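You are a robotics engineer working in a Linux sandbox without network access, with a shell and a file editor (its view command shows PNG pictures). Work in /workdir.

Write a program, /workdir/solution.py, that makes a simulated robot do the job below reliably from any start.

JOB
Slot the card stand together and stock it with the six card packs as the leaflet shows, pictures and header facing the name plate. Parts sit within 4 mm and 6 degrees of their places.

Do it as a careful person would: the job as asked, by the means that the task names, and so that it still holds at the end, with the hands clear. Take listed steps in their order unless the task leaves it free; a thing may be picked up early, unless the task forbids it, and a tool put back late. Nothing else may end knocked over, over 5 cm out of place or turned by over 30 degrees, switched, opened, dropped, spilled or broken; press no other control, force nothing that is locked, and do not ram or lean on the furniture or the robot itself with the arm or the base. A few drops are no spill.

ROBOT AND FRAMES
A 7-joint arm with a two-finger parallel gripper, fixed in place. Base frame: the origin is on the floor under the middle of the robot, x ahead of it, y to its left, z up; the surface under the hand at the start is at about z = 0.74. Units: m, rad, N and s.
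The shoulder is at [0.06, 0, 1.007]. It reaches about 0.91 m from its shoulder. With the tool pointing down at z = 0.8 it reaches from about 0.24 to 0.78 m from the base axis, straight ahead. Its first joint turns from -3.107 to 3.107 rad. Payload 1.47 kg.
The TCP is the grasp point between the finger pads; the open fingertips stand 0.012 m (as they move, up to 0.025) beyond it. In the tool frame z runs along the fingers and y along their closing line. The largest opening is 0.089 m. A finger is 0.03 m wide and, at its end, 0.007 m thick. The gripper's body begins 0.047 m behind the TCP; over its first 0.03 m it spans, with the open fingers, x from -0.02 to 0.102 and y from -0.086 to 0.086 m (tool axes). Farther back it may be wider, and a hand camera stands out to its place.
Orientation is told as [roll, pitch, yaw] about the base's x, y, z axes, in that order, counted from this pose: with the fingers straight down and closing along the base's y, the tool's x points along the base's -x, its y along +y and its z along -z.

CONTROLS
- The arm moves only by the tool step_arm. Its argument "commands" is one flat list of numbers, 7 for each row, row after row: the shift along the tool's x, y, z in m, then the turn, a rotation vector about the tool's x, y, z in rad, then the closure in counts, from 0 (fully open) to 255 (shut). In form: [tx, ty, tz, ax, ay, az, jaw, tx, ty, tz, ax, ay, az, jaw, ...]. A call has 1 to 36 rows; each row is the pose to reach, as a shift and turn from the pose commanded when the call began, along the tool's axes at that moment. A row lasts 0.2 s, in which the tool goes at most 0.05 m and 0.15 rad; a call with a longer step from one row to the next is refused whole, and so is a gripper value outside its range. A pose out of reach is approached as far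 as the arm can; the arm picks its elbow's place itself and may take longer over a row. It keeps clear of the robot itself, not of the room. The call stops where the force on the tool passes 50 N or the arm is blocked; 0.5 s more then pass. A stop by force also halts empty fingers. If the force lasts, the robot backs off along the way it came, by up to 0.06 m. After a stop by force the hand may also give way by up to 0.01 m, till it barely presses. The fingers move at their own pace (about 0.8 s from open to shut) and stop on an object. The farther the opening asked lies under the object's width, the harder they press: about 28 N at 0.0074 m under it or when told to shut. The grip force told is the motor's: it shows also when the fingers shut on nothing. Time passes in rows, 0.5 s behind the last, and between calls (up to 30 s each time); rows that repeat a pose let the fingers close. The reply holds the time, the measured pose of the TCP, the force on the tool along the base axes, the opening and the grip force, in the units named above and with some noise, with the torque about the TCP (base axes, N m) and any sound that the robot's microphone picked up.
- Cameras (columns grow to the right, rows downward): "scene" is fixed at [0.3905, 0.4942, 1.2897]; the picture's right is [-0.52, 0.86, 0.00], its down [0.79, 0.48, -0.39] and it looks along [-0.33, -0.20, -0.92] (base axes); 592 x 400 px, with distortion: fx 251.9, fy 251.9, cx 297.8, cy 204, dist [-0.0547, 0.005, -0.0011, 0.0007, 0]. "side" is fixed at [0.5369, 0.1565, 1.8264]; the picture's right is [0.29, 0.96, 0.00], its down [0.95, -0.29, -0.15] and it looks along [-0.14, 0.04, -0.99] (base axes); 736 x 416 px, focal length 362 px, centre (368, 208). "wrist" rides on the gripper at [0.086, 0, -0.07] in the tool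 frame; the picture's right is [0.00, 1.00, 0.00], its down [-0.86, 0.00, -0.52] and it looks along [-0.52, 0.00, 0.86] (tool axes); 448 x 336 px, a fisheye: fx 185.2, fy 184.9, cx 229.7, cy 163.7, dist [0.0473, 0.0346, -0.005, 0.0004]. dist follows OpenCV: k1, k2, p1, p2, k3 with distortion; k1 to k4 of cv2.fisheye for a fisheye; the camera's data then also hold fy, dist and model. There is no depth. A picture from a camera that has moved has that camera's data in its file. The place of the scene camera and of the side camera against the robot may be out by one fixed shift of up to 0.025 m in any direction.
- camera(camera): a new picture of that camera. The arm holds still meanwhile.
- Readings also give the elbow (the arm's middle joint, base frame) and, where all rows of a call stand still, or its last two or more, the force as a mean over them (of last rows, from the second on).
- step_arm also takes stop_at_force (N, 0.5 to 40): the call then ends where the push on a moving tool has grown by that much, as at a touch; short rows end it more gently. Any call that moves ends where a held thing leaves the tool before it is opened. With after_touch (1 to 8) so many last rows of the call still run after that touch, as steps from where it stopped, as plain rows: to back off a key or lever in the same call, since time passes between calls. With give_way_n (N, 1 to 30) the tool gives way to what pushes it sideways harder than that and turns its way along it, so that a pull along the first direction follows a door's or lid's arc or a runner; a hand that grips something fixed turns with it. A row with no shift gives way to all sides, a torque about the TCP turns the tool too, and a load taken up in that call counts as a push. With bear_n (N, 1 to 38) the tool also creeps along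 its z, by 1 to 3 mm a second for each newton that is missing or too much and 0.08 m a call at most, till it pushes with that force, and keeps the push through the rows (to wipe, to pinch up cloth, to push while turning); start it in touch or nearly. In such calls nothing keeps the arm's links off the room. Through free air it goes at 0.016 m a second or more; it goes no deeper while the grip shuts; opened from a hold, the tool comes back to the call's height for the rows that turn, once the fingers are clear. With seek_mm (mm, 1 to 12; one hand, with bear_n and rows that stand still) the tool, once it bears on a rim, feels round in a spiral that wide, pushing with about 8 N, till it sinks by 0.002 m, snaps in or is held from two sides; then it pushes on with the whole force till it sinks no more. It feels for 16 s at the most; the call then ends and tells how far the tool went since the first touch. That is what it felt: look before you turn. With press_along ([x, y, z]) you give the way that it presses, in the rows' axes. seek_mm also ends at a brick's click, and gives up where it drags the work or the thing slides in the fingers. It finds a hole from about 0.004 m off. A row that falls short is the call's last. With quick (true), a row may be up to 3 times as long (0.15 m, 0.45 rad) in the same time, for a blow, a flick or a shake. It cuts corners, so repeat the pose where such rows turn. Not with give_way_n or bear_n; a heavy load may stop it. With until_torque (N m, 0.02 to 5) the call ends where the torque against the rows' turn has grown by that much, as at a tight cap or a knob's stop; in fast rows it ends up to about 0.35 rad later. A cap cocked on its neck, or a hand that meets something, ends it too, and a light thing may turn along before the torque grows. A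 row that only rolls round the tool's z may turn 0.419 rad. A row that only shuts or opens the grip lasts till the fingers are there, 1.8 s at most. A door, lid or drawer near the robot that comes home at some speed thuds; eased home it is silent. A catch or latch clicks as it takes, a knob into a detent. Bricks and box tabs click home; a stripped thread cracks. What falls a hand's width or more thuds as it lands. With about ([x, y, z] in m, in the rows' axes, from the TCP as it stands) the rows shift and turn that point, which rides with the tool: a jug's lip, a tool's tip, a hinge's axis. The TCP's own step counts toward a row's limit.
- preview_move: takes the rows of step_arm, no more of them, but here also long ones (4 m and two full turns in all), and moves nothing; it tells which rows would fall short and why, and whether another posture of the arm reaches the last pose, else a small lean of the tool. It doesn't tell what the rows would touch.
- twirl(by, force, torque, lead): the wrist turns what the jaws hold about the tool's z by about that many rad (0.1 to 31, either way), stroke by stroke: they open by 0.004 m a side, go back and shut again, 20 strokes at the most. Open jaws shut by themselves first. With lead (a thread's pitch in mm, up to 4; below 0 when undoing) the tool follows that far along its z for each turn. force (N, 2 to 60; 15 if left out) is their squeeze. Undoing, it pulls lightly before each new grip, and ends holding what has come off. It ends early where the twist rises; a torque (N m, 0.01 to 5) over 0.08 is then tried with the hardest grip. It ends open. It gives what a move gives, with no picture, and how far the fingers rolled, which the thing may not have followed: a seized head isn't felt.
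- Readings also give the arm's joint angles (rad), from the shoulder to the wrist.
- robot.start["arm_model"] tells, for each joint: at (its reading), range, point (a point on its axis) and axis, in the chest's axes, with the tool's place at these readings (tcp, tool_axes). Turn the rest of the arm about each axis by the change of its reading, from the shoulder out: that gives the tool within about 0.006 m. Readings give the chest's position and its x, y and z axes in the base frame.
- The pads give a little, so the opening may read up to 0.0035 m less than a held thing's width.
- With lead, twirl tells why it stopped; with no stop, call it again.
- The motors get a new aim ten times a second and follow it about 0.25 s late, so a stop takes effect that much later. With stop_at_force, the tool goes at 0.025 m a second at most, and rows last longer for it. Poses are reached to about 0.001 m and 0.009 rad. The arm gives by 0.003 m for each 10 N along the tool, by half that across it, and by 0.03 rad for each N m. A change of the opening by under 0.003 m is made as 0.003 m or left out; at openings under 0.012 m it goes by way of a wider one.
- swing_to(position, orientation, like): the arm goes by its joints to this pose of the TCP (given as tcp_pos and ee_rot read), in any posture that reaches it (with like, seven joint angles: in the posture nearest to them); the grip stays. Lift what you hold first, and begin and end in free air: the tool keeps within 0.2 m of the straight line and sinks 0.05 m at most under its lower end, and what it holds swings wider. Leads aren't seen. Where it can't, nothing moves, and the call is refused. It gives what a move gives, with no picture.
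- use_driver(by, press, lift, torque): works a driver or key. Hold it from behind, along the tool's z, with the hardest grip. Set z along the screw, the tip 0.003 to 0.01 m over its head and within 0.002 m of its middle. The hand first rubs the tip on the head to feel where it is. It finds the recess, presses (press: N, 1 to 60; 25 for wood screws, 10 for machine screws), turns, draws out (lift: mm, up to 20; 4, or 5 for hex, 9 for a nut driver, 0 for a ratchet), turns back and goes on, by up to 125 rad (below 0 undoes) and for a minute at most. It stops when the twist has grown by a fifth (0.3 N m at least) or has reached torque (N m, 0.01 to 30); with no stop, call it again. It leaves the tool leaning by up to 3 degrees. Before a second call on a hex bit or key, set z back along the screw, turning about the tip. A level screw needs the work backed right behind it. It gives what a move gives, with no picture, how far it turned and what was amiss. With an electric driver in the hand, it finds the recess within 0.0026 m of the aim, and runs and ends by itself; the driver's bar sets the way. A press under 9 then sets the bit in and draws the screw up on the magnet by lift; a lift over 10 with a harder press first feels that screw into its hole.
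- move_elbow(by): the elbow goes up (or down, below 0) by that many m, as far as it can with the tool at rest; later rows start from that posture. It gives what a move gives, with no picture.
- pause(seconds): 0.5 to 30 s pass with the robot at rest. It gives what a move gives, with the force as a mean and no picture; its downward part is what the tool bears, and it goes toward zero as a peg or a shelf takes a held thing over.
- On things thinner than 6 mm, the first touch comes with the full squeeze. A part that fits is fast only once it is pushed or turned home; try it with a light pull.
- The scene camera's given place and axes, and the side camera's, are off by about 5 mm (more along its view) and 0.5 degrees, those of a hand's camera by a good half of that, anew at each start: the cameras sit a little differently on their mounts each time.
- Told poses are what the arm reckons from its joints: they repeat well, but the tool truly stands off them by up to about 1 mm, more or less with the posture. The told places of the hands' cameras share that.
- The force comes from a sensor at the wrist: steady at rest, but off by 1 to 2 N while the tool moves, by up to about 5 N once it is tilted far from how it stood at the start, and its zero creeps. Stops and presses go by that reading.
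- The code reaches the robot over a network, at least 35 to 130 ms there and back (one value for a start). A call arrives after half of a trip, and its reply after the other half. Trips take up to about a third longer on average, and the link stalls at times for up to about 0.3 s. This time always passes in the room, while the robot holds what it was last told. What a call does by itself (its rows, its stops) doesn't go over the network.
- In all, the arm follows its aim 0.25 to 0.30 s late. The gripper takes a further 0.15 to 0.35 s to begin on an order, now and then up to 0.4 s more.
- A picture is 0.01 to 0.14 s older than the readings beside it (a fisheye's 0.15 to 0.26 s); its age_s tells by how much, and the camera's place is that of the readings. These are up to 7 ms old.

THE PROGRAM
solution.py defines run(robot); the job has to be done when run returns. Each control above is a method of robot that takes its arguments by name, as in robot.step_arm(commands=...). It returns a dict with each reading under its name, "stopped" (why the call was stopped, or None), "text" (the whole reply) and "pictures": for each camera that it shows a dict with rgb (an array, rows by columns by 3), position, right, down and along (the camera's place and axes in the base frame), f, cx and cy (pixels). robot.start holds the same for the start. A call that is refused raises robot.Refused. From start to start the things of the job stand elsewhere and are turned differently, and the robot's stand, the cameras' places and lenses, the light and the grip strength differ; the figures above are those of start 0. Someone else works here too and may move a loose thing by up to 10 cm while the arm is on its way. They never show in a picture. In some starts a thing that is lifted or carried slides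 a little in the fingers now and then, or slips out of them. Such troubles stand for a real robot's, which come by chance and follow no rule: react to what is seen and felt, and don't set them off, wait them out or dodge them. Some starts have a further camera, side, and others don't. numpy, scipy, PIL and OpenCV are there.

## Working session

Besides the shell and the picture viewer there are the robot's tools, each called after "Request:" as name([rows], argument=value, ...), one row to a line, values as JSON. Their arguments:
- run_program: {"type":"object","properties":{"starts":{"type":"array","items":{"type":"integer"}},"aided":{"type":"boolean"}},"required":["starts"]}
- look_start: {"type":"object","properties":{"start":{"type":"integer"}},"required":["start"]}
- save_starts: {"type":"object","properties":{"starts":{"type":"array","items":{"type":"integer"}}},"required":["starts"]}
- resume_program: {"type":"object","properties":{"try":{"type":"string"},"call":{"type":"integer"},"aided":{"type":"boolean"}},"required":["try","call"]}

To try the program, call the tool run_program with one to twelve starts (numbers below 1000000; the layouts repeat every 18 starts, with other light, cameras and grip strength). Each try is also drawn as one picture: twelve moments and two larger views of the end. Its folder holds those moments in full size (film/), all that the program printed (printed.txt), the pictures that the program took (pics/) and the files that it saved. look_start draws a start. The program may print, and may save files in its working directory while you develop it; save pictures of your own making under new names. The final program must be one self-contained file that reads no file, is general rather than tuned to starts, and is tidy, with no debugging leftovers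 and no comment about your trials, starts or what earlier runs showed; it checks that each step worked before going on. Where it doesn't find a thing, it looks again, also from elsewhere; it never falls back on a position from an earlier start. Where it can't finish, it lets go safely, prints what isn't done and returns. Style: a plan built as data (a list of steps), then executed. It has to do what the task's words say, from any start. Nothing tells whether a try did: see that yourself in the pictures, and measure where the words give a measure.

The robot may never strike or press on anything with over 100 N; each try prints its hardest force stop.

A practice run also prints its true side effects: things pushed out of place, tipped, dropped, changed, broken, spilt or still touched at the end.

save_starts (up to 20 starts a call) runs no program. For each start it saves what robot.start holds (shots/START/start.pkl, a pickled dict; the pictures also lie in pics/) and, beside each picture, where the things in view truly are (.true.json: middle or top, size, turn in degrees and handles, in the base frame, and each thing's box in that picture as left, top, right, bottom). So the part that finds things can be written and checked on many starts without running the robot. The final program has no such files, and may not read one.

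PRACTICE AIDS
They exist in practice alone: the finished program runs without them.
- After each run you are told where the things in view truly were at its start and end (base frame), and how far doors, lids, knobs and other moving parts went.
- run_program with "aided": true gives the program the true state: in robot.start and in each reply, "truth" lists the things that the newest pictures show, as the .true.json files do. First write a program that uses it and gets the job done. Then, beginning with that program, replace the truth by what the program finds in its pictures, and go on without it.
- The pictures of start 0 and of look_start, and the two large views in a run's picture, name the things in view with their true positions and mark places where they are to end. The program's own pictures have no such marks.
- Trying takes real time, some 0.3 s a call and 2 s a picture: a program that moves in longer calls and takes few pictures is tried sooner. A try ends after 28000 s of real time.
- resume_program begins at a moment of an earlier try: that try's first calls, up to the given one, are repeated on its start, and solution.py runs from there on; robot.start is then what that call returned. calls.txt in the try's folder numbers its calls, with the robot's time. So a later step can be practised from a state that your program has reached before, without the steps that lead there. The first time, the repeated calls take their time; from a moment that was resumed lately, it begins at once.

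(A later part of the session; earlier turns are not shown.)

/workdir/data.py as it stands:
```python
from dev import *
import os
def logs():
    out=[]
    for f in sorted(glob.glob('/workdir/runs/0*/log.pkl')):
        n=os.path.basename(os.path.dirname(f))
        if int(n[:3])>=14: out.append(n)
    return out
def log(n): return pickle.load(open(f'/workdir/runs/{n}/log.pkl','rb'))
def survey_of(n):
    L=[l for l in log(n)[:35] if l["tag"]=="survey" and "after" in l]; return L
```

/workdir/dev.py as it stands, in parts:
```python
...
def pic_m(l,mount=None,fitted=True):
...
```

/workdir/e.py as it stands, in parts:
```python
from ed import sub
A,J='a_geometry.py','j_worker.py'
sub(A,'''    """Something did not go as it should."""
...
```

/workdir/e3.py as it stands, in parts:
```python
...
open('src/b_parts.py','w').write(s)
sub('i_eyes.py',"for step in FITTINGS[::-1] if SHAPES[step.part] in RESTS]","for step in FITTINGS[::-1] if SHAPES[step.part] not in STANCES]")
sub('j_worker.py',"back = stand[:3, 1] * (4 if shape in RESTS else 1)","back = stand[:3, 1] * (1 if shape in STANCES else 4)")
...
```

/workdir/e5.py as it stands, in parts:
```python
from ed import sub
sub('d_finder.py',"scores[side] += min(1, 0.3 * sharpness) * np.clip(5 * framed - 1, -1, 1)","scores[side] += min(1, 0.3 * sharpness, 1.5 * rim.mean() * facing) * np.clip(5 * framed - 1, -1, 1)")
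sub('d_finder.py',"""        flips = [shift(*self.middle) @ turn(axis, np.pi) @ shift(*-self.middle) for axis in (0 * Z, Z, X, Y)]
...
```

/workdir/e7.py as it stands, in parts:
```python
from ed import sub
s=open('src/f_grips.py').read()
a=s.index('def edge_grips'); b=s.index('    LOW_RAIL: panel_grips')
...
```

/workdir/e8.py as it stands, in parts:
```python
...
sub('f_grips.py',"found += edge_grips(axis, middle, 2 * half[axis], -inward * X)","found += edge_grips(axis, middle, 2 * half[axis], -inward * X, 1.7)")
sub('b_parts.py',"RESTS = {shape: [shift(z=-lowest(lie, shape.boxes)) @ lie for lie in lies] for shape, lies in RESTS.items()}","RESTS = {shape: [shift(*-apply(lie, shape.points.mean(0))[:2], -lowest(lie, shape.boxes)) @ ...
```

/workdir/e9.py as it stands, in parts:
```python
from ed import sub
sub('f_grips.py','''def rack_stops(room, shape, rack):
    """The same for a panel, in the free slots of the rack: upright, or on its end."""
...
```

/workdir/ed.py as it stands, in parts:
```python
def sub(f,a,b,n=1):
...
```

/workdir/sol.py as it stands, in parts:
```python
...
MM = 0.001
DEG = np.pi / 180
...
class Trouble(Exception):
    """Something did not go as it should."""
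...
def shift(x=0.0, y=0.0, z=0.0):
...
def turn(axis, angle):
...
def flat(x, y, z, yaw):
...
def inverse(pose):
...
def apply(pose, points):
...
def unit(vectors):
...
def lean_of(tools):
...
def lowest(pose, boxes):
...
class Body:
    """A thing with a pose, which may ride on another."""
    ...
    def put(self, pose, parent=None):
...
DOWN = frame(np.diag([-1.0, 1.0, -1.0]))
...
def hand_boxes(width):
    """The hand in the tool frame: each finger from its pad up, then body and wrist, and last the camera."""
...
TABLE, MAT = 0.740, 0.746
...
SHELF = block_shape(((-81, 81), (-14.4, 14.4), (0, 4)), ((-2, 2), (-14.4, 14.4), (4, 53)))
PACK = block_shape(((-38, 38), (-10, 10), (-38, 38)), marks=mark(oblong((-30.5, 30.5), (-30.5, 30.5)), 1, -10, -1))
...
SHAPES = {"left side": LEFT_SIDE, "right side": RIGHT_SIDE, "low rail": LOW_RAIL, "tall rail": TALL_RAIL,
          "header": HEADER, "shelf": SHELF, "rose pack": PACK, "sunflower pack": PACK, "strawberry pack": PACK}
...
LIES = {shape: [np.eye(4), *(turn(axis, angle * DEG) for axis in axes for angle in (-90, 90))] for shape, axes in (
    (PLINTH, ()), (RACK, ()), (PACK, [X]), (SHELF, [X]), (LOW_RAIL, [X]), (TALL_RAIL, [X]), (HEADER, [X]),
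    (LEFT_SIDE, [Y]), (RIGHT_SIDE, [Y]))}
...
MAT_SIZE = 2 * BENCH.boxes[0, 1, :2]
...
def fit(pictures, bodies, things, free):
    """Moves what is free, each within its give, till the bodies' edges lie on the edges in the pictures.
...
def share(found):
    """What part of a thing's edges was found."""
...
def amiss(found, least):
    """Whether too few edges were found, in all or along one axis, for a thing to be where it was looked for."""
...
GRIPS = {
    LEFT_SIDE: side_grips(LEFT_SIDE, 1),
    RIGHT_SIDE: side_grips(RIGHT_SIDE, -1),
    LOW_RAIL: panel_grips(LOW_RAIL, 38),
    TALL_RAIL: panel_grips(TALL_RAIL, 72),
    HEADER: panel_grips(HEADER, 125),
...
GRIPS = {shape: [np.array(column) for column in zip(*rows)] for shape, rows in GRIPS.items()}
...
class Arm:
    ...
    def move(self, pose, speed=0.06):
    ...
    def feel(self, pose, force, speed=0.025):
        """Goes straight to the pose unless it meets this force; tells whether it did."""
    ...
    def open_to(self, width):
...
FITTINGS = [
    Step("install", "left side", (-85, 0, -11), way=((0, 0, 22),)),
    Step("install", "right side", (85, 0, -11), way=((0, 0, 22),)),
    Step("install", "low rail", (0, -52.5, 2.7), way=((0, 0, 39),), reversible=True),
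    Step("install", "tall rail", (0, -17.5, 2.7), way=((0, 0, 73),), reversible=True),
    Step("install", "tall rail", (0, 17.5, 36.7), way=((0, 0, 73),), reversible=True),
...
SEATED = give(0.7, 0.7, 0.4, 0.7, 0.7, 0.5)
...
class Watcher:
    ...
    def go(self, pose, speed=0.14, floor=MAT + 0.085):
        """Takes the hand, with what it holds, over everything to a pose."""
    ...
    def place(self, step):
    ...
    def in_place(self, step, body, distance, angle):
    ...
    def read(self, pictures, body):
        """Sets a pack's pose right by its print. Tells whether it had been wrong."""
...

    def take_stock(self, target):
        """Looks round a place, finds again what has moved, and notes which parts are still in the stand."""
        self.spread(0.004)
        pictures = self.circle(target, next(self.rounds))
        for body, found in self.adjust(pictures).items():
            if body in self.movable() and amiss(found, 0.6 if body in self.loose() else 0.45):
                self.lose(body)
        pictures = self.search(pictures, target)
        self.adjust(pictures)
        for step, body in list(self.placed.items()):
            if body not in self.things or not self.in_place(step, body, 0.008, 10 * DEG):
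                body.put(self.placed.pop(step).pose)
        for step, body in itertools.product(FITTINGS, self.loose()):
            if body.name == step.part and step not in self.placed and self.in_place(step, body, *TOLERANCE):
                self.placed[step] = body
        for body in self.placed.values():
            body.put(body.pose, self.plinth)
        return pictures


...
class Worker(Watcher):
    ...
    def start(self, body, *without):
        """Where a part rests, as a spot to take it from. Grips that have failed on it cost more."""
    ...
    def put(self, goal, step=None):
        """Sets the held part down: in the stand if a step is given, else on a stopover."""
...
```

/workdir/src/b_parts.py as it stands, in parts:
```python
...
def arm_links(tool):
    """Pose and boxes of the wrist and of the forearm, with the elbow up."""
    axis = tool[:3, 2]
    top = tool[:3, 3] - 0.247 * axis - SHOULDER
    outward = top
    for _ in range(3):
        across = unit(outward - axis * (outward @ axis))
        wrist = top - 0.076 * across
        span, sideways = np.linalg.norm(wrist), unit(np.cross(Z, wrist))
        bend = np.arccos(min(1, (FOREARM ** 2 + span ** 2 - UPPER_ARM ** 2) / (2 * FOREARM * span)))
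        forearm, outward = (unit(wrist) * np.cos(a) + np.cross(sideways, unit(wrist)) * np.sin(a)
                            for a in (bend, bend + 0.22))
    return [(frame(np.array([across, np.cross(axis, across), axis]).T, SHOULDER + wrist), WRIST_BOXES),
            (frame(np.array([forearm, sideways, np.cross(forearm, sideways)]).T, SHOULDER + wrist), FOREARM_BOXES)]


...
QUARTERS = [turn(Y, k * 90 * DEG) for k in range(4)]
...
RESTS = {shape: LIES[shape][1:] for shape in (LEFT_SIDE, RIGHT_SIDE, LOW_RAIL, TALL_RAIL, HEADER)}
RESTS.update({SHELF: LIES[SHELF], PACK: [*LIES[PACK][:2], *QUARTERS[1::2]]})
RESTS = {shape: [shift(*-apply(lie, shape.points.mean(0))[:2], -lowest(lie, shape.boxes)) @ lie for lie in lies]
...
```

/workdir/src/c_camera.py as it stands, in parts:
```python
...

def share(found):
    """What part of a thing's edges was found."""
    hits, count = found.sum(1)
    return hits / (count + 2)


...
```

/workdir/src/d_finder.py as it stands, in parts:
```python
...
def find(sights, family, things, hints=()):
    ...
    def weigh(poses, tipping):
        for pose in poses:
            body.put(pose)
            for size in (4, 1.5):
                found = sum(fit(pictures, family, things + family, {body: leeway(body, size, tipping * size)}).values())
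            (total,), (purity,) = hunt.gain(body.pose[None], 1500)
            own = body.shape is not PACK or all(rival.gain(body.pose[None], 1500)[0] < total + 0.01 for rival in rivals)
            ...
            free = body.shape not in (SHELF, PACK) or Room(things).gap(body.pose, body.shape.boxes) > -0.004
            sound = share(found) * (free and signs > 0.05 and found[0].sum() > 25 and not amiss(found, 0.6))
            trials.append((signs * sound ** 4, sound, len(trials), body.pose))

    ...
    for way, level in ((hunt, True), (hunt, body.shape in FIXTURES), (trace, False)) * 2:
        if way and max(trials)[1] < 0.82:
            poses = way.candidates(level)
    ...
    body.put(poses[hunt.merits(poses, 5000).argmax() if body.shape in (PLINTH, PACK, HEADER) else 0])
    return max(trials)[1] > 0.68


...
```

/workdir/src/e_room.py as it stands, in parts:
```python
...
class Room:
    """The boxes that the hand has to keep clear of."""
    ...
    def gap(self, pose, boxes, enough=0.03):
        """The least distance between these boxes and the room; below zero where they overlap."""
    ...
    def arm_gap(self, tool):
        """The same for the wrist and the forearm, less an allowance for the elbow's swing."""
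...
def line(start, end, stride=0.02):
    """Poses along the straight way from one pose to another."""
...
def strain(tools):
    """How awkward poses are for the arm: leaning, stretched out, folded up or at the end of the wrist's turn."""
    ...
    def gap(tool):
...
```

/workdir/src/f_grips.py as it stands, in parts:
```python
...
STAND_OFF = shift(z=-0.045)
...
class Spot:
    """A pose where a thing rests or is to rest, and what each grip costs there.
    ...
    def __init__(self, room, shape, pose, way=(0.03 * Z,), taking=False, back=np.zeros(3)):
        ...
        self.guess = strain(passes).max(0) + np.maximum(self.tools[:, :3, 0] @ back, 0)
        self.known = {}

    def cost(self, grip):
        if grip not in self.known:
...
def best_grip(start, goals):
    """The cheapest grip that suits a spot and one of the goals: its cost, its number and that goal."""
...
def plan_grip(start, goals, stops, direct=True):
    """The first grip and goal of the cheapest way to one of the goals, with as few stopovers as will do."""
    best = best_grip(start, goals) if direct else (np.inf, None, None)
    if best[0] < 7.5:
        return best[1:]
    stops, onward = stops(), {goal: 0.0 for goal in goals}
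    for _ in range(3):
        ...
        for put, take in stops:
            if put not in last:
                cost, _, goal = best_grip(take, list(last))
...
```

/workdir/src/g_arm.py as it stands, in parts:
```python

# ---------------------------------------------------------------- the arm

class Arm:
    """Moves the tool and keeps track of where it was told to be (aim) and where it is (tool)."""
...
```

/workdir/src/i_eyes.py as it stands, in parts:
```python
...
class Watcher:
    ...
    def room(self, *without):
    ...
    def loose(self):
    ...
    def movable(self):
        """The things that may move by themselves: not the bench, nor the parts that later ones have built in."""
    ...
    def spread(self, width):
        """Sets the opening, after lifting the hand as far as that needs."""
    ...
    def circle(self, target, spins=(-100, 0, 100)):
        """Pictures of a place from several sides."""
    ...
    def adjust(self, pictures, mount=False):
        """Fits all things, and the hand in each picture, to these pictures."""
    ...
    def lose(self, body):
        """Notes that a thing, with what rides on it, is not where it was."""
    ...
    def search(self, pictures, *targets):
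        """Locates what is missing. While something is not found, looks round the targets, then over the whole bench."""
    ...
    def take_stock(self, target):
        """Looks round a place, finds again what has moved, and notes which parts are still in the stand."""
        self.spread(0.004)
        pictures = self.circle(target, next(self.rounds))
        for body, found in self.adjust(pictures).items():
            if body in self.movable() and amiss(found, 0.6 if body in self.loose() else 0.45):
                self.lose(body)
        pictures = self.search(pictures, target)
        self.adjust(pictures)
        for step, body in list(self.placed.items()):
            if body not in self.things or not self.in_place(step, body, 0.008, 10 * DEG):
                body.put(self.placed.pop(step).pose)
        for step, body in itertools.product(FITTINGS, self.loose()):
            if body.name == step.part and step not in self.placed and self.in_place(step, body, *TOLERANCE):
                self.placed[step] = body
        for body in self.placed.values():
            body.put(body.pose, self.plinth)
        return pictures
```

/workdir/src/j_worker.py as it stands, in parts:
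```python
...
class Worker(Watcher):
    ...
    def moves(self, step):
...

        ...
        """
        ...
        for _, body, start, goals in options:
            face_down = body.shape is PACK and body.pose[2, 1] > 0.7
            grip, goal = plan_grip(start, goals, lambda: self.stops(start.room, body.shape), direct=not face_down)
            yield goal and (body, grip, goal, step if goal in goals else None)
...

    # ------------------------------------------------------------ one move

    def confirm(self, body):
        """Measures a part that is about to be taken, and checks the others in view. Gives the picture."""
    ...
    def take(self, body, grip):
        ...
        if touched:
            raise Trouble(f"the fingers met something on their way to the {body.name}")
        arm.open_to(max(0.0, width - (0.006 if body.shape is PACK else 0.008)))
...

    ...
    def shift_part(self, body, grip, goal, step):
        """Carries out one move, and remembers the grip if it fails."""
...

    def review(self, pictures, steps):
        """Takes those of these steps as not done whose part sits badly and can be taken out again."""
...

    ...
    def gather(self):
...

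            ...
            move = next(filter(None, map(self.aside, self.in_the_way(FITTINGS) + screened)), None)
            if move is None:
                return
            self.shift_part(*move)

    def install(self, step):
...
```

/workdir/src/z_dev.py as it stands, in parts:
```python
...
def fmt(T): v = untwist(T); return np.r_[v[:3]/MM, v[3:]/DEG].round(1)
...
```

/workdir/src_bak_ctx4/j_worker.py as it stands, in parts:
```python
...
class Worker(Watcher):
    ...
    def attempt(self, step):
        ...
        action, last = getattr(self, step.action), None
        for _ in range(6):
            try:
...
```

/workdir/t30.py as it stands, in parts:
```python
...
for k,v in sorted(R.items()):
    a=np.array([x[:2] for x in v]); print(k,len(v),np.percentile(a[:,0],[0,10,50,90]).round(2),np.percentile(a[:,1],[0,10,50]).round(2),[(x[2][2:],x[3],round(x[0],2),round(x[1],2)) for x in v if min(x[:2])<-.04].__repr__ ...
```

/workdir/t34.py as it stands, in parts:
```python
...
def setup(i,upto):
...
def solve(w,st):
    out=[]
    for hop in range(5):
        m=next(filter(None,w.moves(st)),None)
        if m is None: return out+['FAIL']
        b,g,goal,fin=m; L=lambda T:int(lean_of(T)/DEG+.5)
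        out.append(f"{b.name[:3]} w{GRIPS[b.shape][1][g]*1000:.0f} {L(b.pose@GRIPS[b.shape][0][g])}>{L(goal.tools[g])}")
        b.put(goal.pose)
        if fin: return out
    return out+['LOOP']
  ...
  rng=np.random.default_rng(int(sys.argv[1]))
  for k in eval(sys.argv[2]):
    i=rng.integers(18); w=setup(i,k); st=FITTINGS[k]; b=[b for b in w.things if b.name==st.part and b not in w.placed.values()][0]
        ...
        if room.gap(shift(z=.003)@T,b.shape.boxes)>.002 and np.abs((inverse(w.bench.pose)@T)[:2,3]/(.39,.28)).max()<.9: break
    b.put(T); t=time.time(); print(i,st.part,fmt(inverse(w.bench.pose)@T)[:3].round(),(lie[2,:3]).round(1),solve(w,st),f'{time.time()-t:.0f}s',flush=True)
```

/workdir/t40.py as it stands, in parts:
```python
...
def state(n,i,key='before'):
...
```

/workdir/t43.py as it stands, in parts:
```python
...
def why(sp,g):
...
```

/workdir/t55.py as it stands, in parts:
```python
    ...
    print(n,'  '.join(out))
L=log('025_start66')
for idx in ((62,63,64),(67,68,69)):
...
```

```bash
cd /workdir; cat src/z_x.py build.sh ed.py; tail -30 runs/025_start65/calls.txt | head -5; grep -n -E '^[0-9]+ 9(2[5-9]|3)' runs/025_start65/calls.txt | head; cp -r src src_bak_ctx6
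```

```text
def run(robot):
    arm = Arm(robot)
    def rep(tag): r = arm.reading; print(tag, r['t'], np.round(r['joint angles'], 2), r['elbow'], np.round(to_polar(arm.told), 3), [x for x in r['text'].split('\n') if not any(x.startswith(y) for y in ('t:', 'tcp_pos', 'ee_rot', 'ft_force', 'mean force', 'wrist_t', 'width', 'grip_f', 'joint', 'elbow:', 'chest'))])
    def up():
        try: arm.reading = robot.move_elbow(by=0.3); rep(' up')
        except robot.Refused as e: print('refused', e)
    rep('start'); up(); up()
    for pol in ((.5,.7,1.03,0,0,2.5),(.5,.4,1.03,0,0,-2.5),(.65,.4,1.03,0,0,2.9),(.55,.8,1.03,0,0,-3.0),(.45,.8,1.03,0,0,0)):
        arm.follow(sum(arch_over(arm.aim, from_polar(pol), 1.03, arm.spin), []), .14); rep('moved'); up()
        arm.send([arm.aim]*2); rep('  still')
#!/bin/bash
cd /workdir; cat src/[a-y]_*.py > solution.py; for f in "$@"; do cat src/$f >> solution.py; done; python3 -c "import ast;ast.parse(open('solution.py').read())"
def sub(f,a,b,n=1):
    s=open('/workdir/src/'+f).read(); assert s.count(a)>=1,(f,a); open('/workdir/src/'+f,'w').write(s.replace(a,b) if n==0 else s.replace(a,b,n))
439 1027.3 s camera
440 1044.5 s step_arm
441 1047.4 s step_arm
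442 1048.9 s step_arm
443 1051.7 s step_arm
410:410 925.7 s step_arm
411:411 927.5 s step_arm
412:412 927.7 s camera
```

```bash
cd /workdir; cat > t56.py <<'E'
from t40 import *
P,A=[],[]
for n in logs():
    if int(n[:3])<21: continue
    L=log(n); i=0
    while i<len(L)-2:
        if all(L[i+k]['tag']=='take_stock' and 'after' in L[i+k] for k in range(3)) and L[i-1]['tag']!='take_stock' and not (n=='025_start66' and i>66):
            w=state(n,i,'after'); pics=[pic_m(L[i+k]) for k in range(3)]
            k=len(w.placed)
            if 1<=k<=9:
                st=FITTINGS[k-1]
                if st in w.placed: b=w.placed[st]; f=fit(pics,[b],w.things,{})[b]; P.append((round(share(f),2),int(f[1].sum()),st.part,bool(amiss(f,.45))))
            if k<9:
                st=FITTINGS[k]; b=Body(st.part,SHAPES[st.part],w.place(st),None); b.put(b.pose,w.plinth); f=fit(pics,[b],w.things+[b],{b:SEATED})[b]; A.append((round(share(f),2),int(f[1].sum()),st.part,bool(amiss(f,.45))))
        i+=1
print(sorted(P)); print(sorted(A))
E
python t56.py | sed 's/np.float64//g'
```

```text
[((0.0), 0, 'shelf', False), ((0.0), 0, 'shelf', False), ((0.0), 0, 'shelf', False), ((0.0), 0, 'shelf', False), ((0.54), 63, 'shelf', False), ((0.62), 149, 'shelf', False), ((0.63), 142, 'low rail', False), ((0.7), 52, 'shelf', False), ((0.74), 52, 'shelf', False), ((0.74), 84, 'shelf', False), ((0.74), 144, 'right side', False), ((0.76), 19, 'shelf', False), ((0.76), 48, 'tall rail', False), ((0.77), 68, 'shelf', False), ((0.78), 62, 'shelf', False), ((0.78), 116, 'left side', False), ((0.8), 58, 'shelf', False), ((0.8), 67, 'shelf', False), ((0.8), 84, 'left side', False), ((0.81), 50, 'shelf', False), ((0.81), 148, 'tall rail', False), ((0.82), 20, 'shelf', False), ((0.82), 135, 'header', False), ((0.82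), 144, 'shelf', False), ((0.83), 10, 'shelf', False), ((0.83), 188, 'shelf', False), ((0.83), 323, 'low rail', False), ((0.83), 347, 'header', False), ((0.84), 17, 'shelf', False), ((0.84), 123, 'shelf', False), ((0.85), 44, 'shelf', False), ((0.85), 50, 'shelf', False), ((0.86), 54, 'shelf', False), ((0.86), 95, 'tall rail', False), ((0.86), 148, 'header', False), ((0.88), 50, 'low rail', False), ((0.88), 89, 'shelf', False), ((0.88), 110, 'right side', False), ((0.88), 167, 'shelf', False), ((0.88), 182, 'tall rail', False), ((0.89), 62, 'right side', False), ((0.89), 78, 'header', False), ((0.9), 90, 'right side', False), ((0.9), 133, 'shelf', False), ((0.9), 273, 'header', False), ((0.9), 306, 'low rail', False), ((0.91), 21, 'shelf', False), ((0.91), 105, 'left side', False), ((0.91), 335, 'low rail', False), ((0.92), 38, 'shelf', False), ((0.92), 143, 'right side', False), ((0.93), 105, 'left side', False), ((0.93), 179, 'shelf', False), ((0.93), 201, 'left side', False), ((0.93), 241, 'left side', False), ((0.93), 293, 'right side', False), ((0.94), 198, 'shelf', False), ((0.95), 82, 'shelf', False), ((0.95), 209, 'left side', False), ((0.95), 246, 'left side', False), ((0.96), 226, 'left side', False), ((0.96), 237, 'left side', False), ((0.96), 247, 'left side', False), ((0.96), 404, 'header', False), ((0.98), 243, 'left side', False), ((0.98), 396, 'tall rail', False)]
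[((0.0), 0, 'shelf', False), ((0.0), 0, 'shelf', False), ((0.0), 0, 'shelf', False), ((0.0), 0, 'shelf', False), ((0.15), 243, 'right side', True), ((0.15), 266, 'left side', True), ((0.16), 87, 'tall rail', True), ((0.16), 257, 'right side', True), ((0.17), 279, 'left side', True), ((0.17), 299, 'left side', True), ((0.18), 327, 'right side', True), ((0.19), 187, 'right side', True), ((0.19), 241, 'left side', True), ((0.2), 330, 'left side', True), ((0.2), 330, 'right side', True), ((0.2), 330, 'right side', True), ((0.2), 330, 'right side', True), ((0.21), 83, 'low rail', True), ((0.21), 201, 'left side', True), ((0.21), 259, 'left side', True), ((0.23), 214, 'left side', True), ((0.24), 252, 'low rail', True), ((0.25), 55, 'header', True), ((0.25), 294, 'low rail', True), ((0.25), 325, 'low rail', True), ((0.25), 353, 'tall rail', True), ((0.26), 17, 'shelf', False), ((0.27), 9, 'shelf', False), ((0.28), 114, 'shelf', True), ((0.28), 175, 'tall rail', True), ((0.28), 249, 'right side', True), ((0.29), 73, 'shelf', True), ((0.29), 96, 'left side', True), ((0.29), 126, 'right side', True), ((0.3), 244, 'header', True), ((0.31), 11, 'shelf', False), ((0.32), 85, 'tall rail', True), ((0.32), 88, 'low rail', True), ((0.32), 93, 'right side', True), ((0.33), 74, 'low rail', True), ((0.35), 18, 'shelf', False), ((0.36), 177, 'left side', True), ((0.37), 57, 'shelf', False), ((0.37), 136, 'shelf', True), ((0.37), 203, 'tall rail', True), ((0.37), 268, 'header', True), ((0.38), 180, 'left side', True), ((0.4), 121, 'shelf', True), ((0.42), 96, 'left side', False), ((0.43), 158, 'left side', False), ((0.47), 89, 'shelf', False), ((0.47), 159, 'shelf', True), ((0.48), 38, 'shelf', False), ((0.51), 35, 'shelf', False), ((0.51), 53, 'shelf', False), ((0.51), 134, 'shelf', True),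 ((0.52), 21, 'shelf', False), ((0.53), 17, 'shelf', False), ((0.54), 133, 'shelf', False), ((0.56), 170, 'shelf', False), ((0.58), 96, 'shelf', True), ((0.61), 60, 'shelf', False), ((0.62), 149, 'shelf', False), ((0.73), 122, 'shelf', False), ((0.75), 26, 'shelf', False), ((0.84), 442, 'tall rail', False), ((0.93), 247, 'right side', False), ((0.96), 266, 'right side', False), ((0.97), 491, 'tall rail', False)]
```

```bash
cd /workdir; cat > e1.py <<'E'
from ed import sub
sub('d_finder.py','''            sound = share(found) * (free and''','''            sound = share(found, 20) * (free and''')
sub('d_finder.py','max(trials)[1] < 0.82','max(trials)[1] < 0.76')
sub('d_finder.py','max(trials)[1] > 0.68','max(trials)[1] > 0.66')
sub('c_camera.py','''def share(found):
    """What part of a thing's edges was found."""
    hits, count = found.sum(1)
    return hits / (count + 2)''','''def share(found, doubt=2):
    """What part of a thing's edges was found, with some more points counted as not found."""
    hits, count = found.sum(1)
    return hits / (count + doubt)''')
sub('i_eyes.py','''        """Looks round a place, finds again what has moved, and notes which parts are still in the stand."""
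        self.spread(0.004)
        pictures = self.circle(target, next(self.rounds))
        for body, found in self.adjust(pictures).items():
            if body in self.movable() and amiss(found, 0.6 if body in self.loose() else 0.45):
                self.lose(body)
        pictures = self.search(pictures, target)
        self.adjust(pictures)
''','''        """Looks round a place, finds again what has moved, and notes which parts are still in the stand.

        The boards in the stand lie in shade: one counts as gone only if it is looked at, and then found elsewhere.
        """
        self.spread(0.004)
        pictures = self.circle(target, next(self.rounds))
        shaded = [body for body in self.placed.values() if body.shape is not PACK]
        for body, found in self.adjust(pictures).items():
            judged = body not in shaded or np.linalg.norm(body.pose[:3, 3] - target) < 0.02
            if judged and body in self.movable() and amiss(found, 0.6 if body in self.loose() else 0.45):
                self.lose(body)
        pictures = self.search(pictures, target)
        for family in [family for family in self.missing if family[0] in shaded]:
            self.missing.remove(family)
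            self.things += family
        self.adjust(pictures)
''')
sub('f_grips.py','''

# ---------------------------------------------------------------- the arm''','',0) if False else None
open('src/f_grips.py','a').write('''

def plan_push(room, body, bench):
    """Where the shut fingertips begin and end a push that slides a part to where it can be gripped, or None."""
    boxes, hand, middle = body.shape.boxes, hand_boxes(0.004), apply(body.pose, body.shape.points.mean(0))
    itself, height = Room([body]), max(lowest(body.pose, boxes), MAT) + 2.5 * MM
    tools = [turn(Z, yaw * DEG) @ turn(Y, lean * DEG) @ turn(Z, spin * DEG) @ DOWN
             for lean in (0, 15, 30) for yaw in range(0, 360, 30) for spin in range(0, 360 if lean else 1, 90)]
    tools = np.array([shift(*middle[:2], height - lowest(tool, hand)) @ tool for tool in tools])

    def play(offset):
        return room.gap(shift(*offset, 0.012) @ body.pose, boxes, 0.1)

    def slides(offset):
        gaps = [room.gap(shift(*offset * part, 0.003) @ body.pose, boxes, 0.002) for part in np.linspace(0, 1, 8)]
        on_mat = np.abs(apply(inverse(bench), middle + (*offset, 0))[:2]) < MAT_SIZE / 2 - 0.06
        return on_mat.all() and min(gaps) > gaps[0] - MM

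    offsets = [far * turn(Z, yaw * DEG)[:2, 0] for far in (0.04, 0.08, 0.12) for yaw in range(0, 360, 20)]
    for offset in filter(slides, offsets):
        spot = Spot(room, body.shape, shift(*offset) @ body.pose, taking=True)
        if best_grip(spot, [spot])[0] > 20:
            continue
        for tool in tools[np.argsort(strain(tools))]:
            behind = (shift(*-unit(offset) * far) @ tool for far in np.arange(0, 0.2, 0.004))
            first = next(pose for pose in behind if itself.gap(pose, hand) > 0.005)
            last = shift(*offset + 0.007 * unit(offset)) @ first
            if all(np.isfinite(strain(pose)) and min(room.gap(pose, hand, 0.002), room.arm_gap(pose)) > 1.9 * MM
                   for pose in (first @ STAND_OFF, first, *line(first, last))):
                return first, last
    return None
''')
E
python e1.py; tail -c 300 src/e_room.py | cat -A | tail -3; head -3 src/g_arm.py | cat -A
```

```text
            if all(gap(pose) >= needs[k] for k in (0, 1, 2) for pose in legs[k]):$
                return first + legs[0], legs[1], legs[2]$
    raise Trouble("there is no free way")$
$
$
# ---------------------------------------------------------------- the arm$
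```

```bash
cd /workdir; python - <<'E'
s=open('src/f_grips.py').read(); s=s[:s.index('\n\ndef plan_push')]
s+='''

def plan_push(room, body, bench):
    """Where the shut fingertips begin and end a push that slides a part to where it can be gripped, or None."""
    boxes, hand, itself = body.shape.boxes, hand_boxes(0.004), Room([body])
    middle, height = apply(body.pose, body.shape.points.mean(0)), max(lowest(body.pose, boxes), MAT) + 2.5 * MM
    tools = [turn(Z, yaw * DEG) @ turn(Y, lean * DEG) @ turn(Z, spin * DEG) @ DOWN
             for lean in (0, 15, 30) for yaw in range(0, 360, 30) for spin in range(0, 360 if lean else 1, 90)]
    tools = sorted((shift(*middle[:2], height - lowest(tool, hand)) @ tool for tool in tools), key=strain)

    def cost(way):
        gaps = [room.gap(shift(*way * part + 0.003 * Z) @ body.pose, boxes, 0.002) for part in np.linspace(0, 1, 8)]
        if min(gaps) < gaps[0] - MM or (np.abs(apply(inverse(bench), middle + way)[:2]) > MAT_SIZE / 2 - 0.06).any():
            return np.inf
        spot = Spot(room, body.shape, shift(*way) @ body.pose, taking=True)
        return best_grip(spot, [spot])[0]

    def free(tool):
        return np.isfinite(strain(tool)) and min(room.gap(tool, hand, 0.003), room.arm_gap(tool)) > 2 * MM

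    ways = [far * turn(Z, yaw * DEG)[:3, 0] for far in (0.05, 0.1) for yaw in range(0, 360, 20)]
    costs = np.array([cost(way) for way in ways])
    for k, tool in itertools.product(np.argsort(costs)[:np.isfinite(costs).sum()], tools):
        behind = (shift(*-far * unit(ways[k])) @ tool for far in np.arange(0, 0.4, 0.004))
        first = next(pose for pose in behind if itself.gap(pose, hand) > 0.006)
        last = shift(*ways[k] + 0.008 * unit(ways[k])) @ first
        if all(map(free, [shift(z=0.04) @ first, first, *line(first, last)])):
            return first, last
    return None
'''
open('src/f_grips.py','w').write(s)
from ed import sub
sub('j_worker.py','''    def review(self, pictures, steps):''','''    def free_up(self, name):
        """Pushes a part that offers no grip where it lies into the open, and looks where it has got to."""
        arm, pushes = self.arm, ((body, plan_push(self.room(body), body, self.bench.pose))
                                 for body in self.loose() if body.name == name)
        body, push = next(((body, push) for body, push in pushes if push), (None, None))
        if push is None:
            raise Trouble(f"no {name} can be taken")
        first, last = push
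        self.focus = body.pose[:3, 3]
        self.spread(0.004)
        self.go(shift(z=0.04) @ first)
        self.confirm(body)
        if arm.feel(first, 5):
            raise Trouble(f"the fingers met something on their way to the {name}")
        arm.feel(last, 8)
        self.focus = self.focus + (arm.tool - first)[:3, 3]
        arm.move(shift(*0.005 * unit((first - last)[:3, 3]) + 0.003 * Z) @ arm.aim)
        self.lose(body)
        self.take_stock(self.focus)

    def review(self, pictures, steps):''')
sub('j_worker.py','''            if move is None:
                raise Trouble(f"no {due.part} can be taken")
            self.shift_part(*move)
''','''            if move:
                self.shift_part(*move)
            else:
                self.free_up(due.part)
''')
E
cat > t57.py <<'E'
from t40 import *
import time
w=state('025_start65',107,'after'); b=[b for b in w.loose() if b.name=='rose pack'][0]; t=time.time()
p=plan_push(w.room(b),b,w.bench.pose); print(time.time()-t, fmt(b.pose), p and (fmt(p[0]),fmt(p[1]),lean_of(p[0])/DEG))
E
python t57.py
python - <<'E'
s=open('/workdir/t34.py').read()
s=s.replace("        if m is None: return out+['FAIL']\n","""        if m is None:
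            ps=[(b,plan_push(w.room(b),b,w.bench.pose)) for b in w.loose() if b.name==st.part]; ps=[p for p in ps if p[1]]
            if not ps: return out+['FAIL']
            b,(f,l)=ps[0]; d=(l-f)[:3,3]; b.put(shift(*d-.008*unit(d))@b.pose); out.append(f'PUSH {np.linalg.norm(d):.2f} lean {lean_of(f)/DEG:.0f}'); continue
""").replace('range(5)','range(6)')
open('/workdir/t34.py','w').write(s)
E
timeout 500 python t34.py 2 "[6,7,8]*3"
```

```text
0.6782371997833252 [ 661.83  298.29  756.12   18.8  -117.53 -117.57] (array([716.99, 252.01, 776.38, 148.44, -85.7 ,  19.54]), array([634.25, 321.43, 776.38, 148.44, -85.7 ,  19.54]), np.float64(15.000000000000018))
{'l': 626, 'r': 626, 'low': 558, 'tall': 582, 'head': 434, 'shelf': 1220, 'pack': 2224}
15 shelf [266. -42.  47.] [-0.5  0.  -0.8] ['she w4 0>0', 'she w4 15>15'] 49s
2 shelf [ 211. -181.   14.] [ 0. -1.  0.] ['she w4 0>0', 'she w4 65>25'] 18s
12 shelf [-99. -10.  47.] [-0.5  0.  -0.8] ['PUSH 0.06 lean 15', 'she w4 62>60', 'she w4 0>0', 'she w4 65>25'] 27s
17 shelf [ 177. -100.   14.] [0. 1. 0.] ['she w4 0>0', 'she w4 55>35'] 9s
14 shelf [293.  29.  47.] [-0.5  0.  -0.8] ['she w4 0>0'] 13s
14 shelf [ 76. -22.  47.] [-0.5  0.  -0.8] ['PUSH 0.06 lean 15', 'PUSH 0.06 lean 15', 'PUSH 0.06 lean 15', 'PUSH 0.06 lean 15', 'PUSH 0.06 lean 15', 'PUSH 0.06 lean 15', 'LOOP'] 321s
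12 shelf [225. -75.  14.] [0. 1. 0.] ['she w4 0>0', 'she w4 65>25'] 10s
16 shelf [  27. -238.   47.] [-0.5  0.  -0.8] ['she w4 0>0'] 16s
```

```bash
cd /workdir; python - <<'E'
from ed import sub
sub('f_grips.py','''def plan_push(room, body, bench):
    """Where the shut fingertips begin and end a push that slides a part to where it can be gripped, or None."""''','''def pushes(room, body, bench):
    """Pushes that slide a part into the open, best first: its new spot, and where the shut fingers begin and end."""''')
s=open('src/f_grips.py').read(); s=s[:s.index('    def cost(way):')]
s+='''    def slides(way):
        gaps = [room.gap(shift(*way * part + 0.003 * Z) @ body.pose, boxes, 0.002) for part in np.linspace(0, 1, 8)]
        return min(gaps) > gaps[0] - MM and (np.abs(apply(inverse(bench), middle + way)[:2]) < MAT_SIZE / 2 - 0.06).all()

    def free(tool):
        return np.isfinite(strain(tool)) and min(room.gap(tool, hand, 0.003), room.arm_gap(tool)) > 2 * MM

    ways = filter(slides, (far * turn(Z, yaw * DEG)[:3, 0] for far in (0.05, 0.1) for yaw in range(0, 360, 20)))
    spots = [Spot(room, body.shape, shift(*way) @ body.pose, taking=True) for way in ways]
    for spot in sorted(spots, key=lambda spot: best_grip(spot, [spot])[0]):
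        way = (spot.pose - body.pose)[:3, 3]
        for tool in tools if best_grip(spot, [spot])[2] else ():
            behind = (shift(*-far * unit(way)) @ tool for far in np.arange(0, 0.4, 0.004))
            first = next(pose for pose in behind if itself.gap(pose, hand) > 0.006)
            last = shift(*way + 0.008 * unit(way)) @ first
            if all(map(free, [shift(z=0.04) @ first, first, *line(first, last)])):
                yield spot, first, last
                break
'''
open('src/f_grips.py','w').write(s)
s=open('src/j_worker.py').read()
a=s.index('    def free_up(self, name):'); b=s.index('        self.focus = body.pose[:3, 3]\n        self.spread(0.004)')
s=s[:a]+'''    def push(self, body, first, last):
        """Slides a part along with the shut fingers, and looks where it has got to."""
        arm = self.arm
'''+s[b:]
s=s.replace('''on their way to the {name}")''','''on their way to the {body.name}")''')
s=s.replace("self.free_up(due.part)","self.push(*self.way_out(due))")
s=s.replace('''    # ------------------------------------------------------------ one move
''','''    def way_out(self, step):
        """For a step with no move: a part, and a push after which it can be taken."""
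        for body in (body for body in self.loose() if body.name == step.part):
            room = self.room(body)
            goals, stops = self.goals(step, room), self.stops(room, body.shape)
            for spot, first, last in pushes(room, body, self.bench.pose):
                if plan_grip(spot, goals, stops.copy)[1]:
                    return body, first, last
        raise Trouble(f"no {step.part} can be taken")

    # ------------------------------------------------------------ one move
''')
open('src/j_worker.py','w').write(s)
s=open('/workdir/t34.py').read()
a=s.index("            ps=[(b"); b=s.index("d=(l-f)")
s=s[:a]+"""            try: b,f,l=w.way_out(st)
            except Trouble: return out+['FAIL']
            """+s[b:]
s=s.replace("    b.put(T); t=","    if len(sys.argv)>3 and j not in eval(sys.argv[3]): continue\n    b.put(T); t=").replace("for k in eval(sys.argv[2]):","for j,k in enumerate(eval(sys.argv[2])):")
open('/workdir/t34.py','w').write(s)
E
awk 'length>120' src/[a-y]_*.py; (timeout 560 python t34.py 2 "[6,7,8]*3" "[8]" > o1.txt 2>&1 &);  timeout 560 python t34.py 2 "[6,7,8]*3" "[5]"; cat o1.txt
```

```text
        return min(gaps) > gaps[0] - MM and (np.abs(apply(inverse(bench), middle + way)[:2]) < MAT_SIZE / 2 - 0.06).all()
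{'l': 626, 'r': 626, 'low': 558, 'tall': 582, 'head': 434, 'shelf': 1220, 'pack': 2224}
14 shelf [ 76. -22.  47.] [-0.5  0.  -0.8] ['FAIL'] 63s
{'l': 626, 'r': 626, 'low': 558, 'tall': 582, 'head': 434, 'shelf': 1220, 'pack': 2224}
0 shelf [-126.  -13.   47.] [-0.5  0.  -0.8] ['FAIL'] 22s
```

```bash
cd /workdir; cat > t58.py <<'E'
from t34 import *
from t43 import why
from collections import Counter
rng=np.random.default_rng(2)
for j,k in enumerate([6,7,8]*3):
    i=rng.integers(18); w=setup(i,k); st=FITTINGS[k]; b=[b for b in w.things if b.name==st.part and b not in w.placed.values()][0]
    room=w.room(b)
    for _ in range(1000):
        t=rng.random(); c=t*w.plinth.pose[:3,3]+(1-t)*b.pose[:3,3]+rng.normal(size=3)*.06
        lie=LIES[b.shape][rng.integers(1,3)]
        if b.shape is SHELF and rng.random()<.5: lie=turn(Y,147*DEG)
        T=flat(c[0],c[1],0,rng.random()*7)@lie@shift(*-b.shape.boxes[:,0].mean(0)); T=shift(z=MAT-lowest(T,b.shape.boxes))@T
        if room.gap(shift(z=.003)@T,b.shape.boxes)>.002 and np.abs((inverse(w.bench.pose)@T)[:2,3]/(.39,.28)).max()<.9: break
    if j not in (5,8): continue
    b.put(T); sp=w.start(b); W=GRIPS[SHELF][1]
    print(j,fmt(T),'plinth',fmt(inverse(w.bench.pose)@w.plinth.pose))
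    for width in np.unique(W): print('  w',round(width*1000),dict(Counter(why(sp,g) for g in np.flatnonzero(W==width))))
    ok=[g for g in range(len(W)) if np.isfinite(sp.cost(g))]
    for g in ok[:12]: G=GRIPS[SHELF][0][g]; print('   ',g,round(W[g]*1000),'pos',(G[:3,3]*1000).round(),'along',G[:3,2].round(2),'close',G[:3,1].round(1),round(lean_of(sp.tools[g])/DEG))
    print([((s.pose-T)[:3,3].round(2),round(best_grip(s,[s])[0],1)) for s,f,l in pushes(room,b,w.bench.pose)])
E
python t58.py
```

```text
{'l': 626, 'r': 626, 'low': 558, 'tall': 582, 'head': 434, 'shelf': 1220, 'pack': 2224}
5 [678.08 207.31 793.47  54.98 137.96 -16.28] plinth [  17.98 -154.93   18.      0.      0.     12.  ]
  w 4 {'strain': 786, 'self': 8, 'rose pack': 1, 'strawberry pack': 1}
  w 29 {'strain': 354, 'right side': 32, 'header': 9, 'arm': 9, 'bench': 12, 'ok': 2, 'self': 6}
    828 29 pos [-77.   0.  -6.] along [0.5  0.   0.87] close [0. 1. 0.] 3
    829 29 pos [-77.   0.  -6.] along [0.5  0.   0.87] close [ 0. -1.  0.] 3
[(array([ 0.05, -0.02,  0.  ]), np.float64(3.9)), (array([ 0.08, -0.06,  0.  ]), np.float64(3.9)), (array([ 0.03, -0.04,  0.  ]), np.float64(4.1)), (array([ 0.04, -0.03,  0.  ]), np.float64(4.6))]
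8 [420.76 478.9  793.47 128.52  89.71 -38.07] plinth [  10.22  -97.24   18.     -0.     -0.   -166.  ]
  w 4 {'strain': 760, 'self': 18, 'tall rail': 13, 'low rail': 4, 'header': 1}
  w 29 {'strain': 373, 'ok': 23, 'leaflet': 1, 'header': 1, 'bench': 5, 'right side': 1, 'tall rail': 7, 'arm': 2, 'self': 11}
    814 29 pos [-66.   0.  -6.] along [0.26 0.   0.97] close [0. 1. 0.] 18
    815 29 pos [-66.   0.  -6.] along [0.26 0.   0.97] close [ 0. -1.  0.] 18
    816 29 pos [-45.   0.  -6.] along [0.26 0.   0.97] close [0. 1. 0.] 18
    817 29 pos [-45.   0.  -6.] along [0.26 0.   0.97] close [ 0. -1.  0.] 18
    818 29 pos [-24.   0.  -6.] along [0.26 0.   0.97] close [0. 1. 0.] 18
    819 29 pos [-24.   0.  -6.] along [0.26 0.   0.97] close [ 0. -1.  0.] 18
    820 29 pos [-4.  0. -6.] along [0.26 0.   0.97] close [0. 1. 0.] 18
    821 29 pos [-4.  0. -6.] along [0.26 0.   0.97] close [ 0. -1.  0.] 18
    823 29 pos [17.  0. -7.] along [0.26 0.   0.97] close [ 0. -1.  0.] 18
    828 29 pos [-77.   0.  -6.] along [0.5  0.   0.87] close [0. 1. 0.] 3
    830 29 pos [-54.   0.  -5.] along [0.5  0.   0.87] close [0. 1. 0.] 3
    831 29 pos [-54.   0.  -5.] along [0.5  0.   0.87] close [ 0. -1.  0.] 3
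[(array([ 0.05, -0.02,  0.  ]), np.float64(3.9))]
```

```bash
cd /workdir; python - <<'E'
from ed import sub
sub('f_grips.py','''        return min(gaps) > gaps[0] - MM and (np.abs(apply(inverse(bench), middle + way)[:2]) < MAT_SIZE / 2 - 0.06).all()
''','''        on_mat = np.abs(apply(inverse(bench), middle + way)[:2]) < MAT_SIZE / 2 - 0.06
        return on_mat.all() and min(gaps) > gaps[0] - MM
''')
E
cat > mkresume.py <<'E'
# usage: mkresume.py RUN LOGINDEX  -> src/z_resume.py
from data import *
n,i=sys.argv[1],int(sys.argv[2]); L=log(n); l=L[i]; st=l.get('after') or l['before']
white=next(x['white'] for x in L if x['white'] is not None)
data=dict(state=[{**s,'pose':s['pose'].tolist()} for s in st],mount=l['mount'].tolist(),white=white.tolist())
open('src/z_resume.py','w').write(f'''
STATE = {data!r}
Resumed = Worker
class Worker(Resumed):
    def survey(self):
        self.things = [Body(s['name'], globals()[s['shape']], np.array(s['pose'])) for s in STATE['state']]
        self.bench = self.things[0]; self.rack, self.plinth = (next(b for b in self.things if b.name == k) for k in ('rack', 'plinth'))
        self.mount.local, self.white = np.array(STATE['mount']), np.array(STATE['white'])
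        for s, b in zip(STATE['state'], self.things):
            if s['parent'] == 'rack': b.put(b.pose, self.rack)
        for st in FITTINGS:
            for s, b in zip(STATE['state'], self.things):
                if s['placed'] and b.name == st.part and self.in_place(st, b, .01, .2): self.placed[st] = b; b.put(b.pose, self.plinth)
        self.arm.open_to(self.arm.width)
    def gather(self): pass
''')
t=l['t']; print([x for x in open(f'runs/{n}/calls.txt') if 'camera' in x and abs(float(x.split()[1])-t)<.5])
E
python mkresume.py 025_start65 106; ./build.sh z_dev.py z_resume.py
```

```text
['412 927.7 s camera\n']
```

Request:
resume_program(try="025_start65", call=412, aided=true)

```text
start 65: the program ran to its end; ended at 1295 s after 67 calls; force stops 0; side effects: none; picture: runs/026_start65/film.png
truly, at the start (base frame, m): stand plinth middle [0.493, 0.207, 0.755], turned -138.0 degrees; stepped side middle [0.371, 0.399, 0.824], turned -134.0 degrees; stepped side middle [0.414, 0.443, 0.824], turned -134.0 degrees; low rail middle [0.276, 0.301, 0.771], turned -44.0 degrees; tall rail middle [0.307, 0.333, 0.788], turned -44.0 degrees; tall rail middle [0.339, 0.365, 0.788], turned -44.0 degrees; header panel middle [0.45, 0.48, 0.814], turned -44.0 degrees; divided shelf middle [0.797, 0.093, 0.772], turned 125.0 degrees; strawberry card pack middle [0.636, 0.04, 0.784], turned -41.0 degrees; strawberry card pack middle [0.634, -0.113, 0.784], turned -38.0 degrees; divided shelf middle [0.801, 0.178, 0.772], turned 140.0 degrees; sunflower card pack middle [0.771, 0.023, 0.784], turned -41.0 degrees; sunflower card pack middle [0.591, -0.006, 0.784], turned -48.0 degrees; divided shelf middle [0.663, 0.293, 0.772], turned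 132.0 degrees; rose card pack middle [0.699, 0.075, 0.784], turned -112.0 degrees; rose card pack middle [0.813, -0.064, 0.784], turned -65.0 degrees
truly, at the end (base frame, m): stand plinth middle [0.493, 0.207, 0.755], turned -138.0 degrees; stepped side middle [0.553, 0.26, 0.825], turned -138.0 degrees; stepped side middle [0.432, 0.153, 0.825], turned -138.0 degrees; low rail middle [0.458, 0.245, 0.786], turned 42.0 degrees; tall rail middle [0.481, 0.219, 0.803], turned -138.0 degrees; tall rail middle [0.505, 0.193, 0.837], turned -138.0 degrees; header panel middle [0.528, 0.167, 0.897], turned -138.0 degrees; divided shelf middle [0.517, 0.18, 0.864], turned 42.0 degrees; strawberry card pack middle [0.636, 0.04, 0.784], turned -41.0 degrees; strawberry card pack middle [0.634, -0.113, 0.784], turned -38.0 degrees; divided shelf middle [0.493, 0.205, 0.83], turned -138.0 degrees; sunflower card pack middle [0.771, 0.023, 0.784], turned -41.0 degrees; sunflower card pack middle [0.591, -0.006, 0.784], turned -48.0 degrees; divided shelf middle [0.47, 0.232, 0.796], turned 42.0 degrees; rose card pack middle [0.548, 0.209, 0.881], turned -139.0 degrees; rose card pack middle [0.662, 0.299, 0.756], turned 108.0 degrees
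Stopped at: install rose pack, because no rose pack can be taken.
Not in place: rose pack, sunflower pack, sunflower pack, strawberry pack, strawberry pack
t929 #0 TROUBLE no rose pack can be taken None z0.969; t975 #3 TROUBLE no rose pack can be taken None z1.031; t1022 #6 TROUBLE no rose pack can be taken None z0.977; t1069 #9 TROUBLE no rose pack can be taken None z1.032; t1116 #12 TROUBLE no rose pack can be taken None z0.977; t1164 #15 TROUBLE no rose pack can be taken None z1.013; t1212 #18 TROUBLE no rose pack can be taken None z0.978 | worst 2.2
```

```bash
cd /workdir; cat > t57.py <<'E'
from t40 import *
from t43 import why
from collections import Counter
import time
w=state('025_start65',107,'after'); b=[b for b in w.loose() if b.name=='rose pack'][0]; t=time.time(); st=next(s for s in FITTINGS if s not in w.placed)
room=w.room(b); goals,stops=w.goals(st,room),w.stops(room,b.shape); print(len(stops),time.time()-t)
for s,f,l in pushes(room,b,w.bench.pose):
    ok=[g for g in range(len(s.guess)) if np.isfinite(s.cost(g))]
    print((s.pose-b.pose)[:3,3].round(2),round(best_grip(s,[s])[0],1),len(ok),sorted({round(lean_of(s.tools[g])/DEG) for g in ok}),plan_grip(s,goals,stops.copy)[0],best_grip(s,[p for p,_ in stops])[0],time.time()-t)
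E
python t57.py
```

```text
{'l': 626, 'r': 626, 'low': 558, 'tall': 582, 'head': 434, 'shelf': 1220, 'pack': 2224}
192 0.7800164222717285
[-0.08  0.06  0.  ] 2.1 25 [0, 15] None inf 15.937994480133057
[ 0.05 -0.09  0.  ] 2.6 18 [0, 15, 28, 30, 35, 45] None inf 17.67291021347046
[-0.04  0.03  0.  ] 2.9 7 [0, 15] None inf 19.10477924346924
[ 0.03 -0.04  0.  ] 3.2 14 [15, 28, 35, 45] None inf 20.51101779937744
```

```bash
cd /workdir; python - <<'E'
from ed import sub
sub('b_parts.py','PACK: [*LIES[PACK][:2], *QUARTERS[1::2]]})','PACK: LIES[PACK] + QUARTERS[1:]})')
sub('f_grips.py','    for _ in range(3):\n        last, onward','    for _ in range(4):\n        last, onward')
E
python t57.py;  (timeout 500 python t34.py 1 "[9,10,11,12,13,14]*2" > o1.txt 2>&1 &) ; timeout 500 python t34.py 5 "[9,11,13]*4" > o2.txt 2>&1; sleep 20; cat o1.txt o2.txt | cut -c1-200
```

```text
{'l': 626, 'r': 626, 'low': 558, 'tall': 582, 'head': 434, 'shelf': 1220, 'pack': 2224}
288 1.1122043132781982
[-0.08  0.06  0.  ] 2.1 25 [0, 15] 1515 2.443379820115782 15.125884294509888
[ 0.05 -0.09  0.  ] 2.6 18 [0, 15, 28, 30, 35, 45] 1501 2.831945369370856 17.030521154403687
[-0.04  0.03  0.  ] 2.9 7 [0, 15] 1500 2.8708190278359003 18.69317889213562
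[ 0.03 -0.04  0.  ] 3.2 14 [15, 28, 35, 45] 1494 3.140050567019597 20.305763959884644
{'l': 626, 'r': 626, 'low': 558, 'tall': 582, 'head': 434, 'shelf': 1220, 'pack': 2224}
8 rose pack [ 136. -151.   10.] [0. 1. 0.] ['ros w76 0>0', 'ros w76 28>62', 'ros w76 0>0'] 29s
6 rose pack [ 166. -218.   10.] [ 0. -1.  0.] ['ros w76 28>62', 'ros w76 0>0'] 16s
2 sunflower pack [174. -38.  10.] [0. 1. 0.] ['sun w76 0>0', 'sun w76 35>55', 'sun w76 0>0'] 36s
13 sunflower pack [ 162. -227.   10.] [ 0. -1.  0.] ['sun w76 15>15', 'sun w76 0>0', 'sun w76 28>62', 'sun w76 0>0'] 47s
2 strawberry pack [ 165. -148.   10.] [ 0. -1.  0.] ['str w76 0>0', 'str w76 28>62', 'str w76 0>0', 'str w76 30>60', 'str w76 0>0'] 53s
1 strawberry pack [ 186. -126.   10.] [ 0. -1.  0.] ['str w76 15>15', 'str w76 28>62', 'str w76 0>0'] 35s
5 rose pack [  87. -172.   10.] [0. 1. 0.] ['ros w76 0>0'] 27s
1 rose pack [229.  30.  10.] [ 0. -1.  0.] ['ros w76 0>0', 'ros w76 28>62', 'ros w76 0>0'] 33s
{'l': 626, 'r': 626, 'low': 558, 'tall': 582, 'head': 434, 'shelf': 1220, 'pack': 2224}
12 rose pack [176.  24.  10.] [0. 1. 0.] ['ros w76 0>0', 'ros w76 28>62', 'ros w76 0>0'] 28s
11 sunflower pack [261. -40.  10.] [0. 1. 0.] ['sun w76 28>62', 'sun w76 0>0'] 8s
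16 strawberry pack [ 218. -244.   10.] [ 0. -1.  0.] ['str w76 30>60', 'str w76 30>60', 'str w76 0>0'] 31s
7 rose pack [ 131. -139.   10.] [0. 1. 0.] ['ros w76 0>0'] 37s
9 sunflower pack [324. -60.  10.] [0. 1. 0.] ['sun w76 15>15', 'sun w76 28>62', 'sun w76 0>0'] 30s
3 strawberry pack [ 201. -179.   10.] [ 0. -1.  0.] ['str w76 65>25', 'str w76 0>0'] 13s
1 rose pack [217. -57.  10.] [ 0. -1.  0.] ['ros w76 28>62'] 0s
5 sunflower pack [178.  20.  10.] [0. 1. 0.] ['sun w76 0>0', 'sun w76 28>62', 'sun w76 0>0'] 26s
8 strawberry pack [ 269. -113.   10.] [0. 1. 0.] ['str w76 0>0', 'str w76 28>62', 'str w76 18>15', 'str w76 55>35'] 45s
2 rose pack [177. -63.  10.] [ 0. -1.  0.] ['ros w76 0>0', 'ros w76 28>62', 'ros w76 0>0'] 26s
11 sunflower pack [  97. -165.   10.] [ 0. -1.  0.] ['sun w76 0>0'] 28s
6 strawberry pack [190. -99.  10.] [0. 1. 0.] ['str w76 30>60', 'str w76 0>0'] 12s
```

```bash
cd /workdir; pkill -f t34.py; python - <<'E'
from ed import sub
sub('f_grips.py','''        self.known = {}

    def cost''','''        self.face_down = shape is PACK and pose[2, 1] > 0.7
        self.known = {}

    def cost''')
sub('f_grips.py','''    """The first grip and goal of the cheapest way to one of the goals, with as few stopovers as will do."""
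    best = best_grip(start, goals) if direct else (np.inf, None, None)''','''    """The first grip and goal of the cheapest way to one of the goals, with as few stopovers as will do.

    A pack that lies face down has to show its picture first.
    """
    best = best_grip(start, goals) if direct and not start.face_down else (np.inf, None, None)''')
sub('f_grips.py','''    for _ in range(4):
        last, onward''','''    for further in range(4):
        last, onward''')
sub('f_grips.py','if put not in last:','if put not in last and (further or not put.face_down):')
sub('j_worker.py','''            face_down = body.shape is PACK and body.pose[2, 1] > 0.7
            grip, goal = plan_grip(start, goals, lambda: self.stops(start.room, body.shape), direct=not face_down)''','''            grip, goal = plan_grip(start, goals, lambda: self.stops(start.room, body.shape))''')
E
./build.sh z_dev.py z_resume.py
```

```text
(no output)
```

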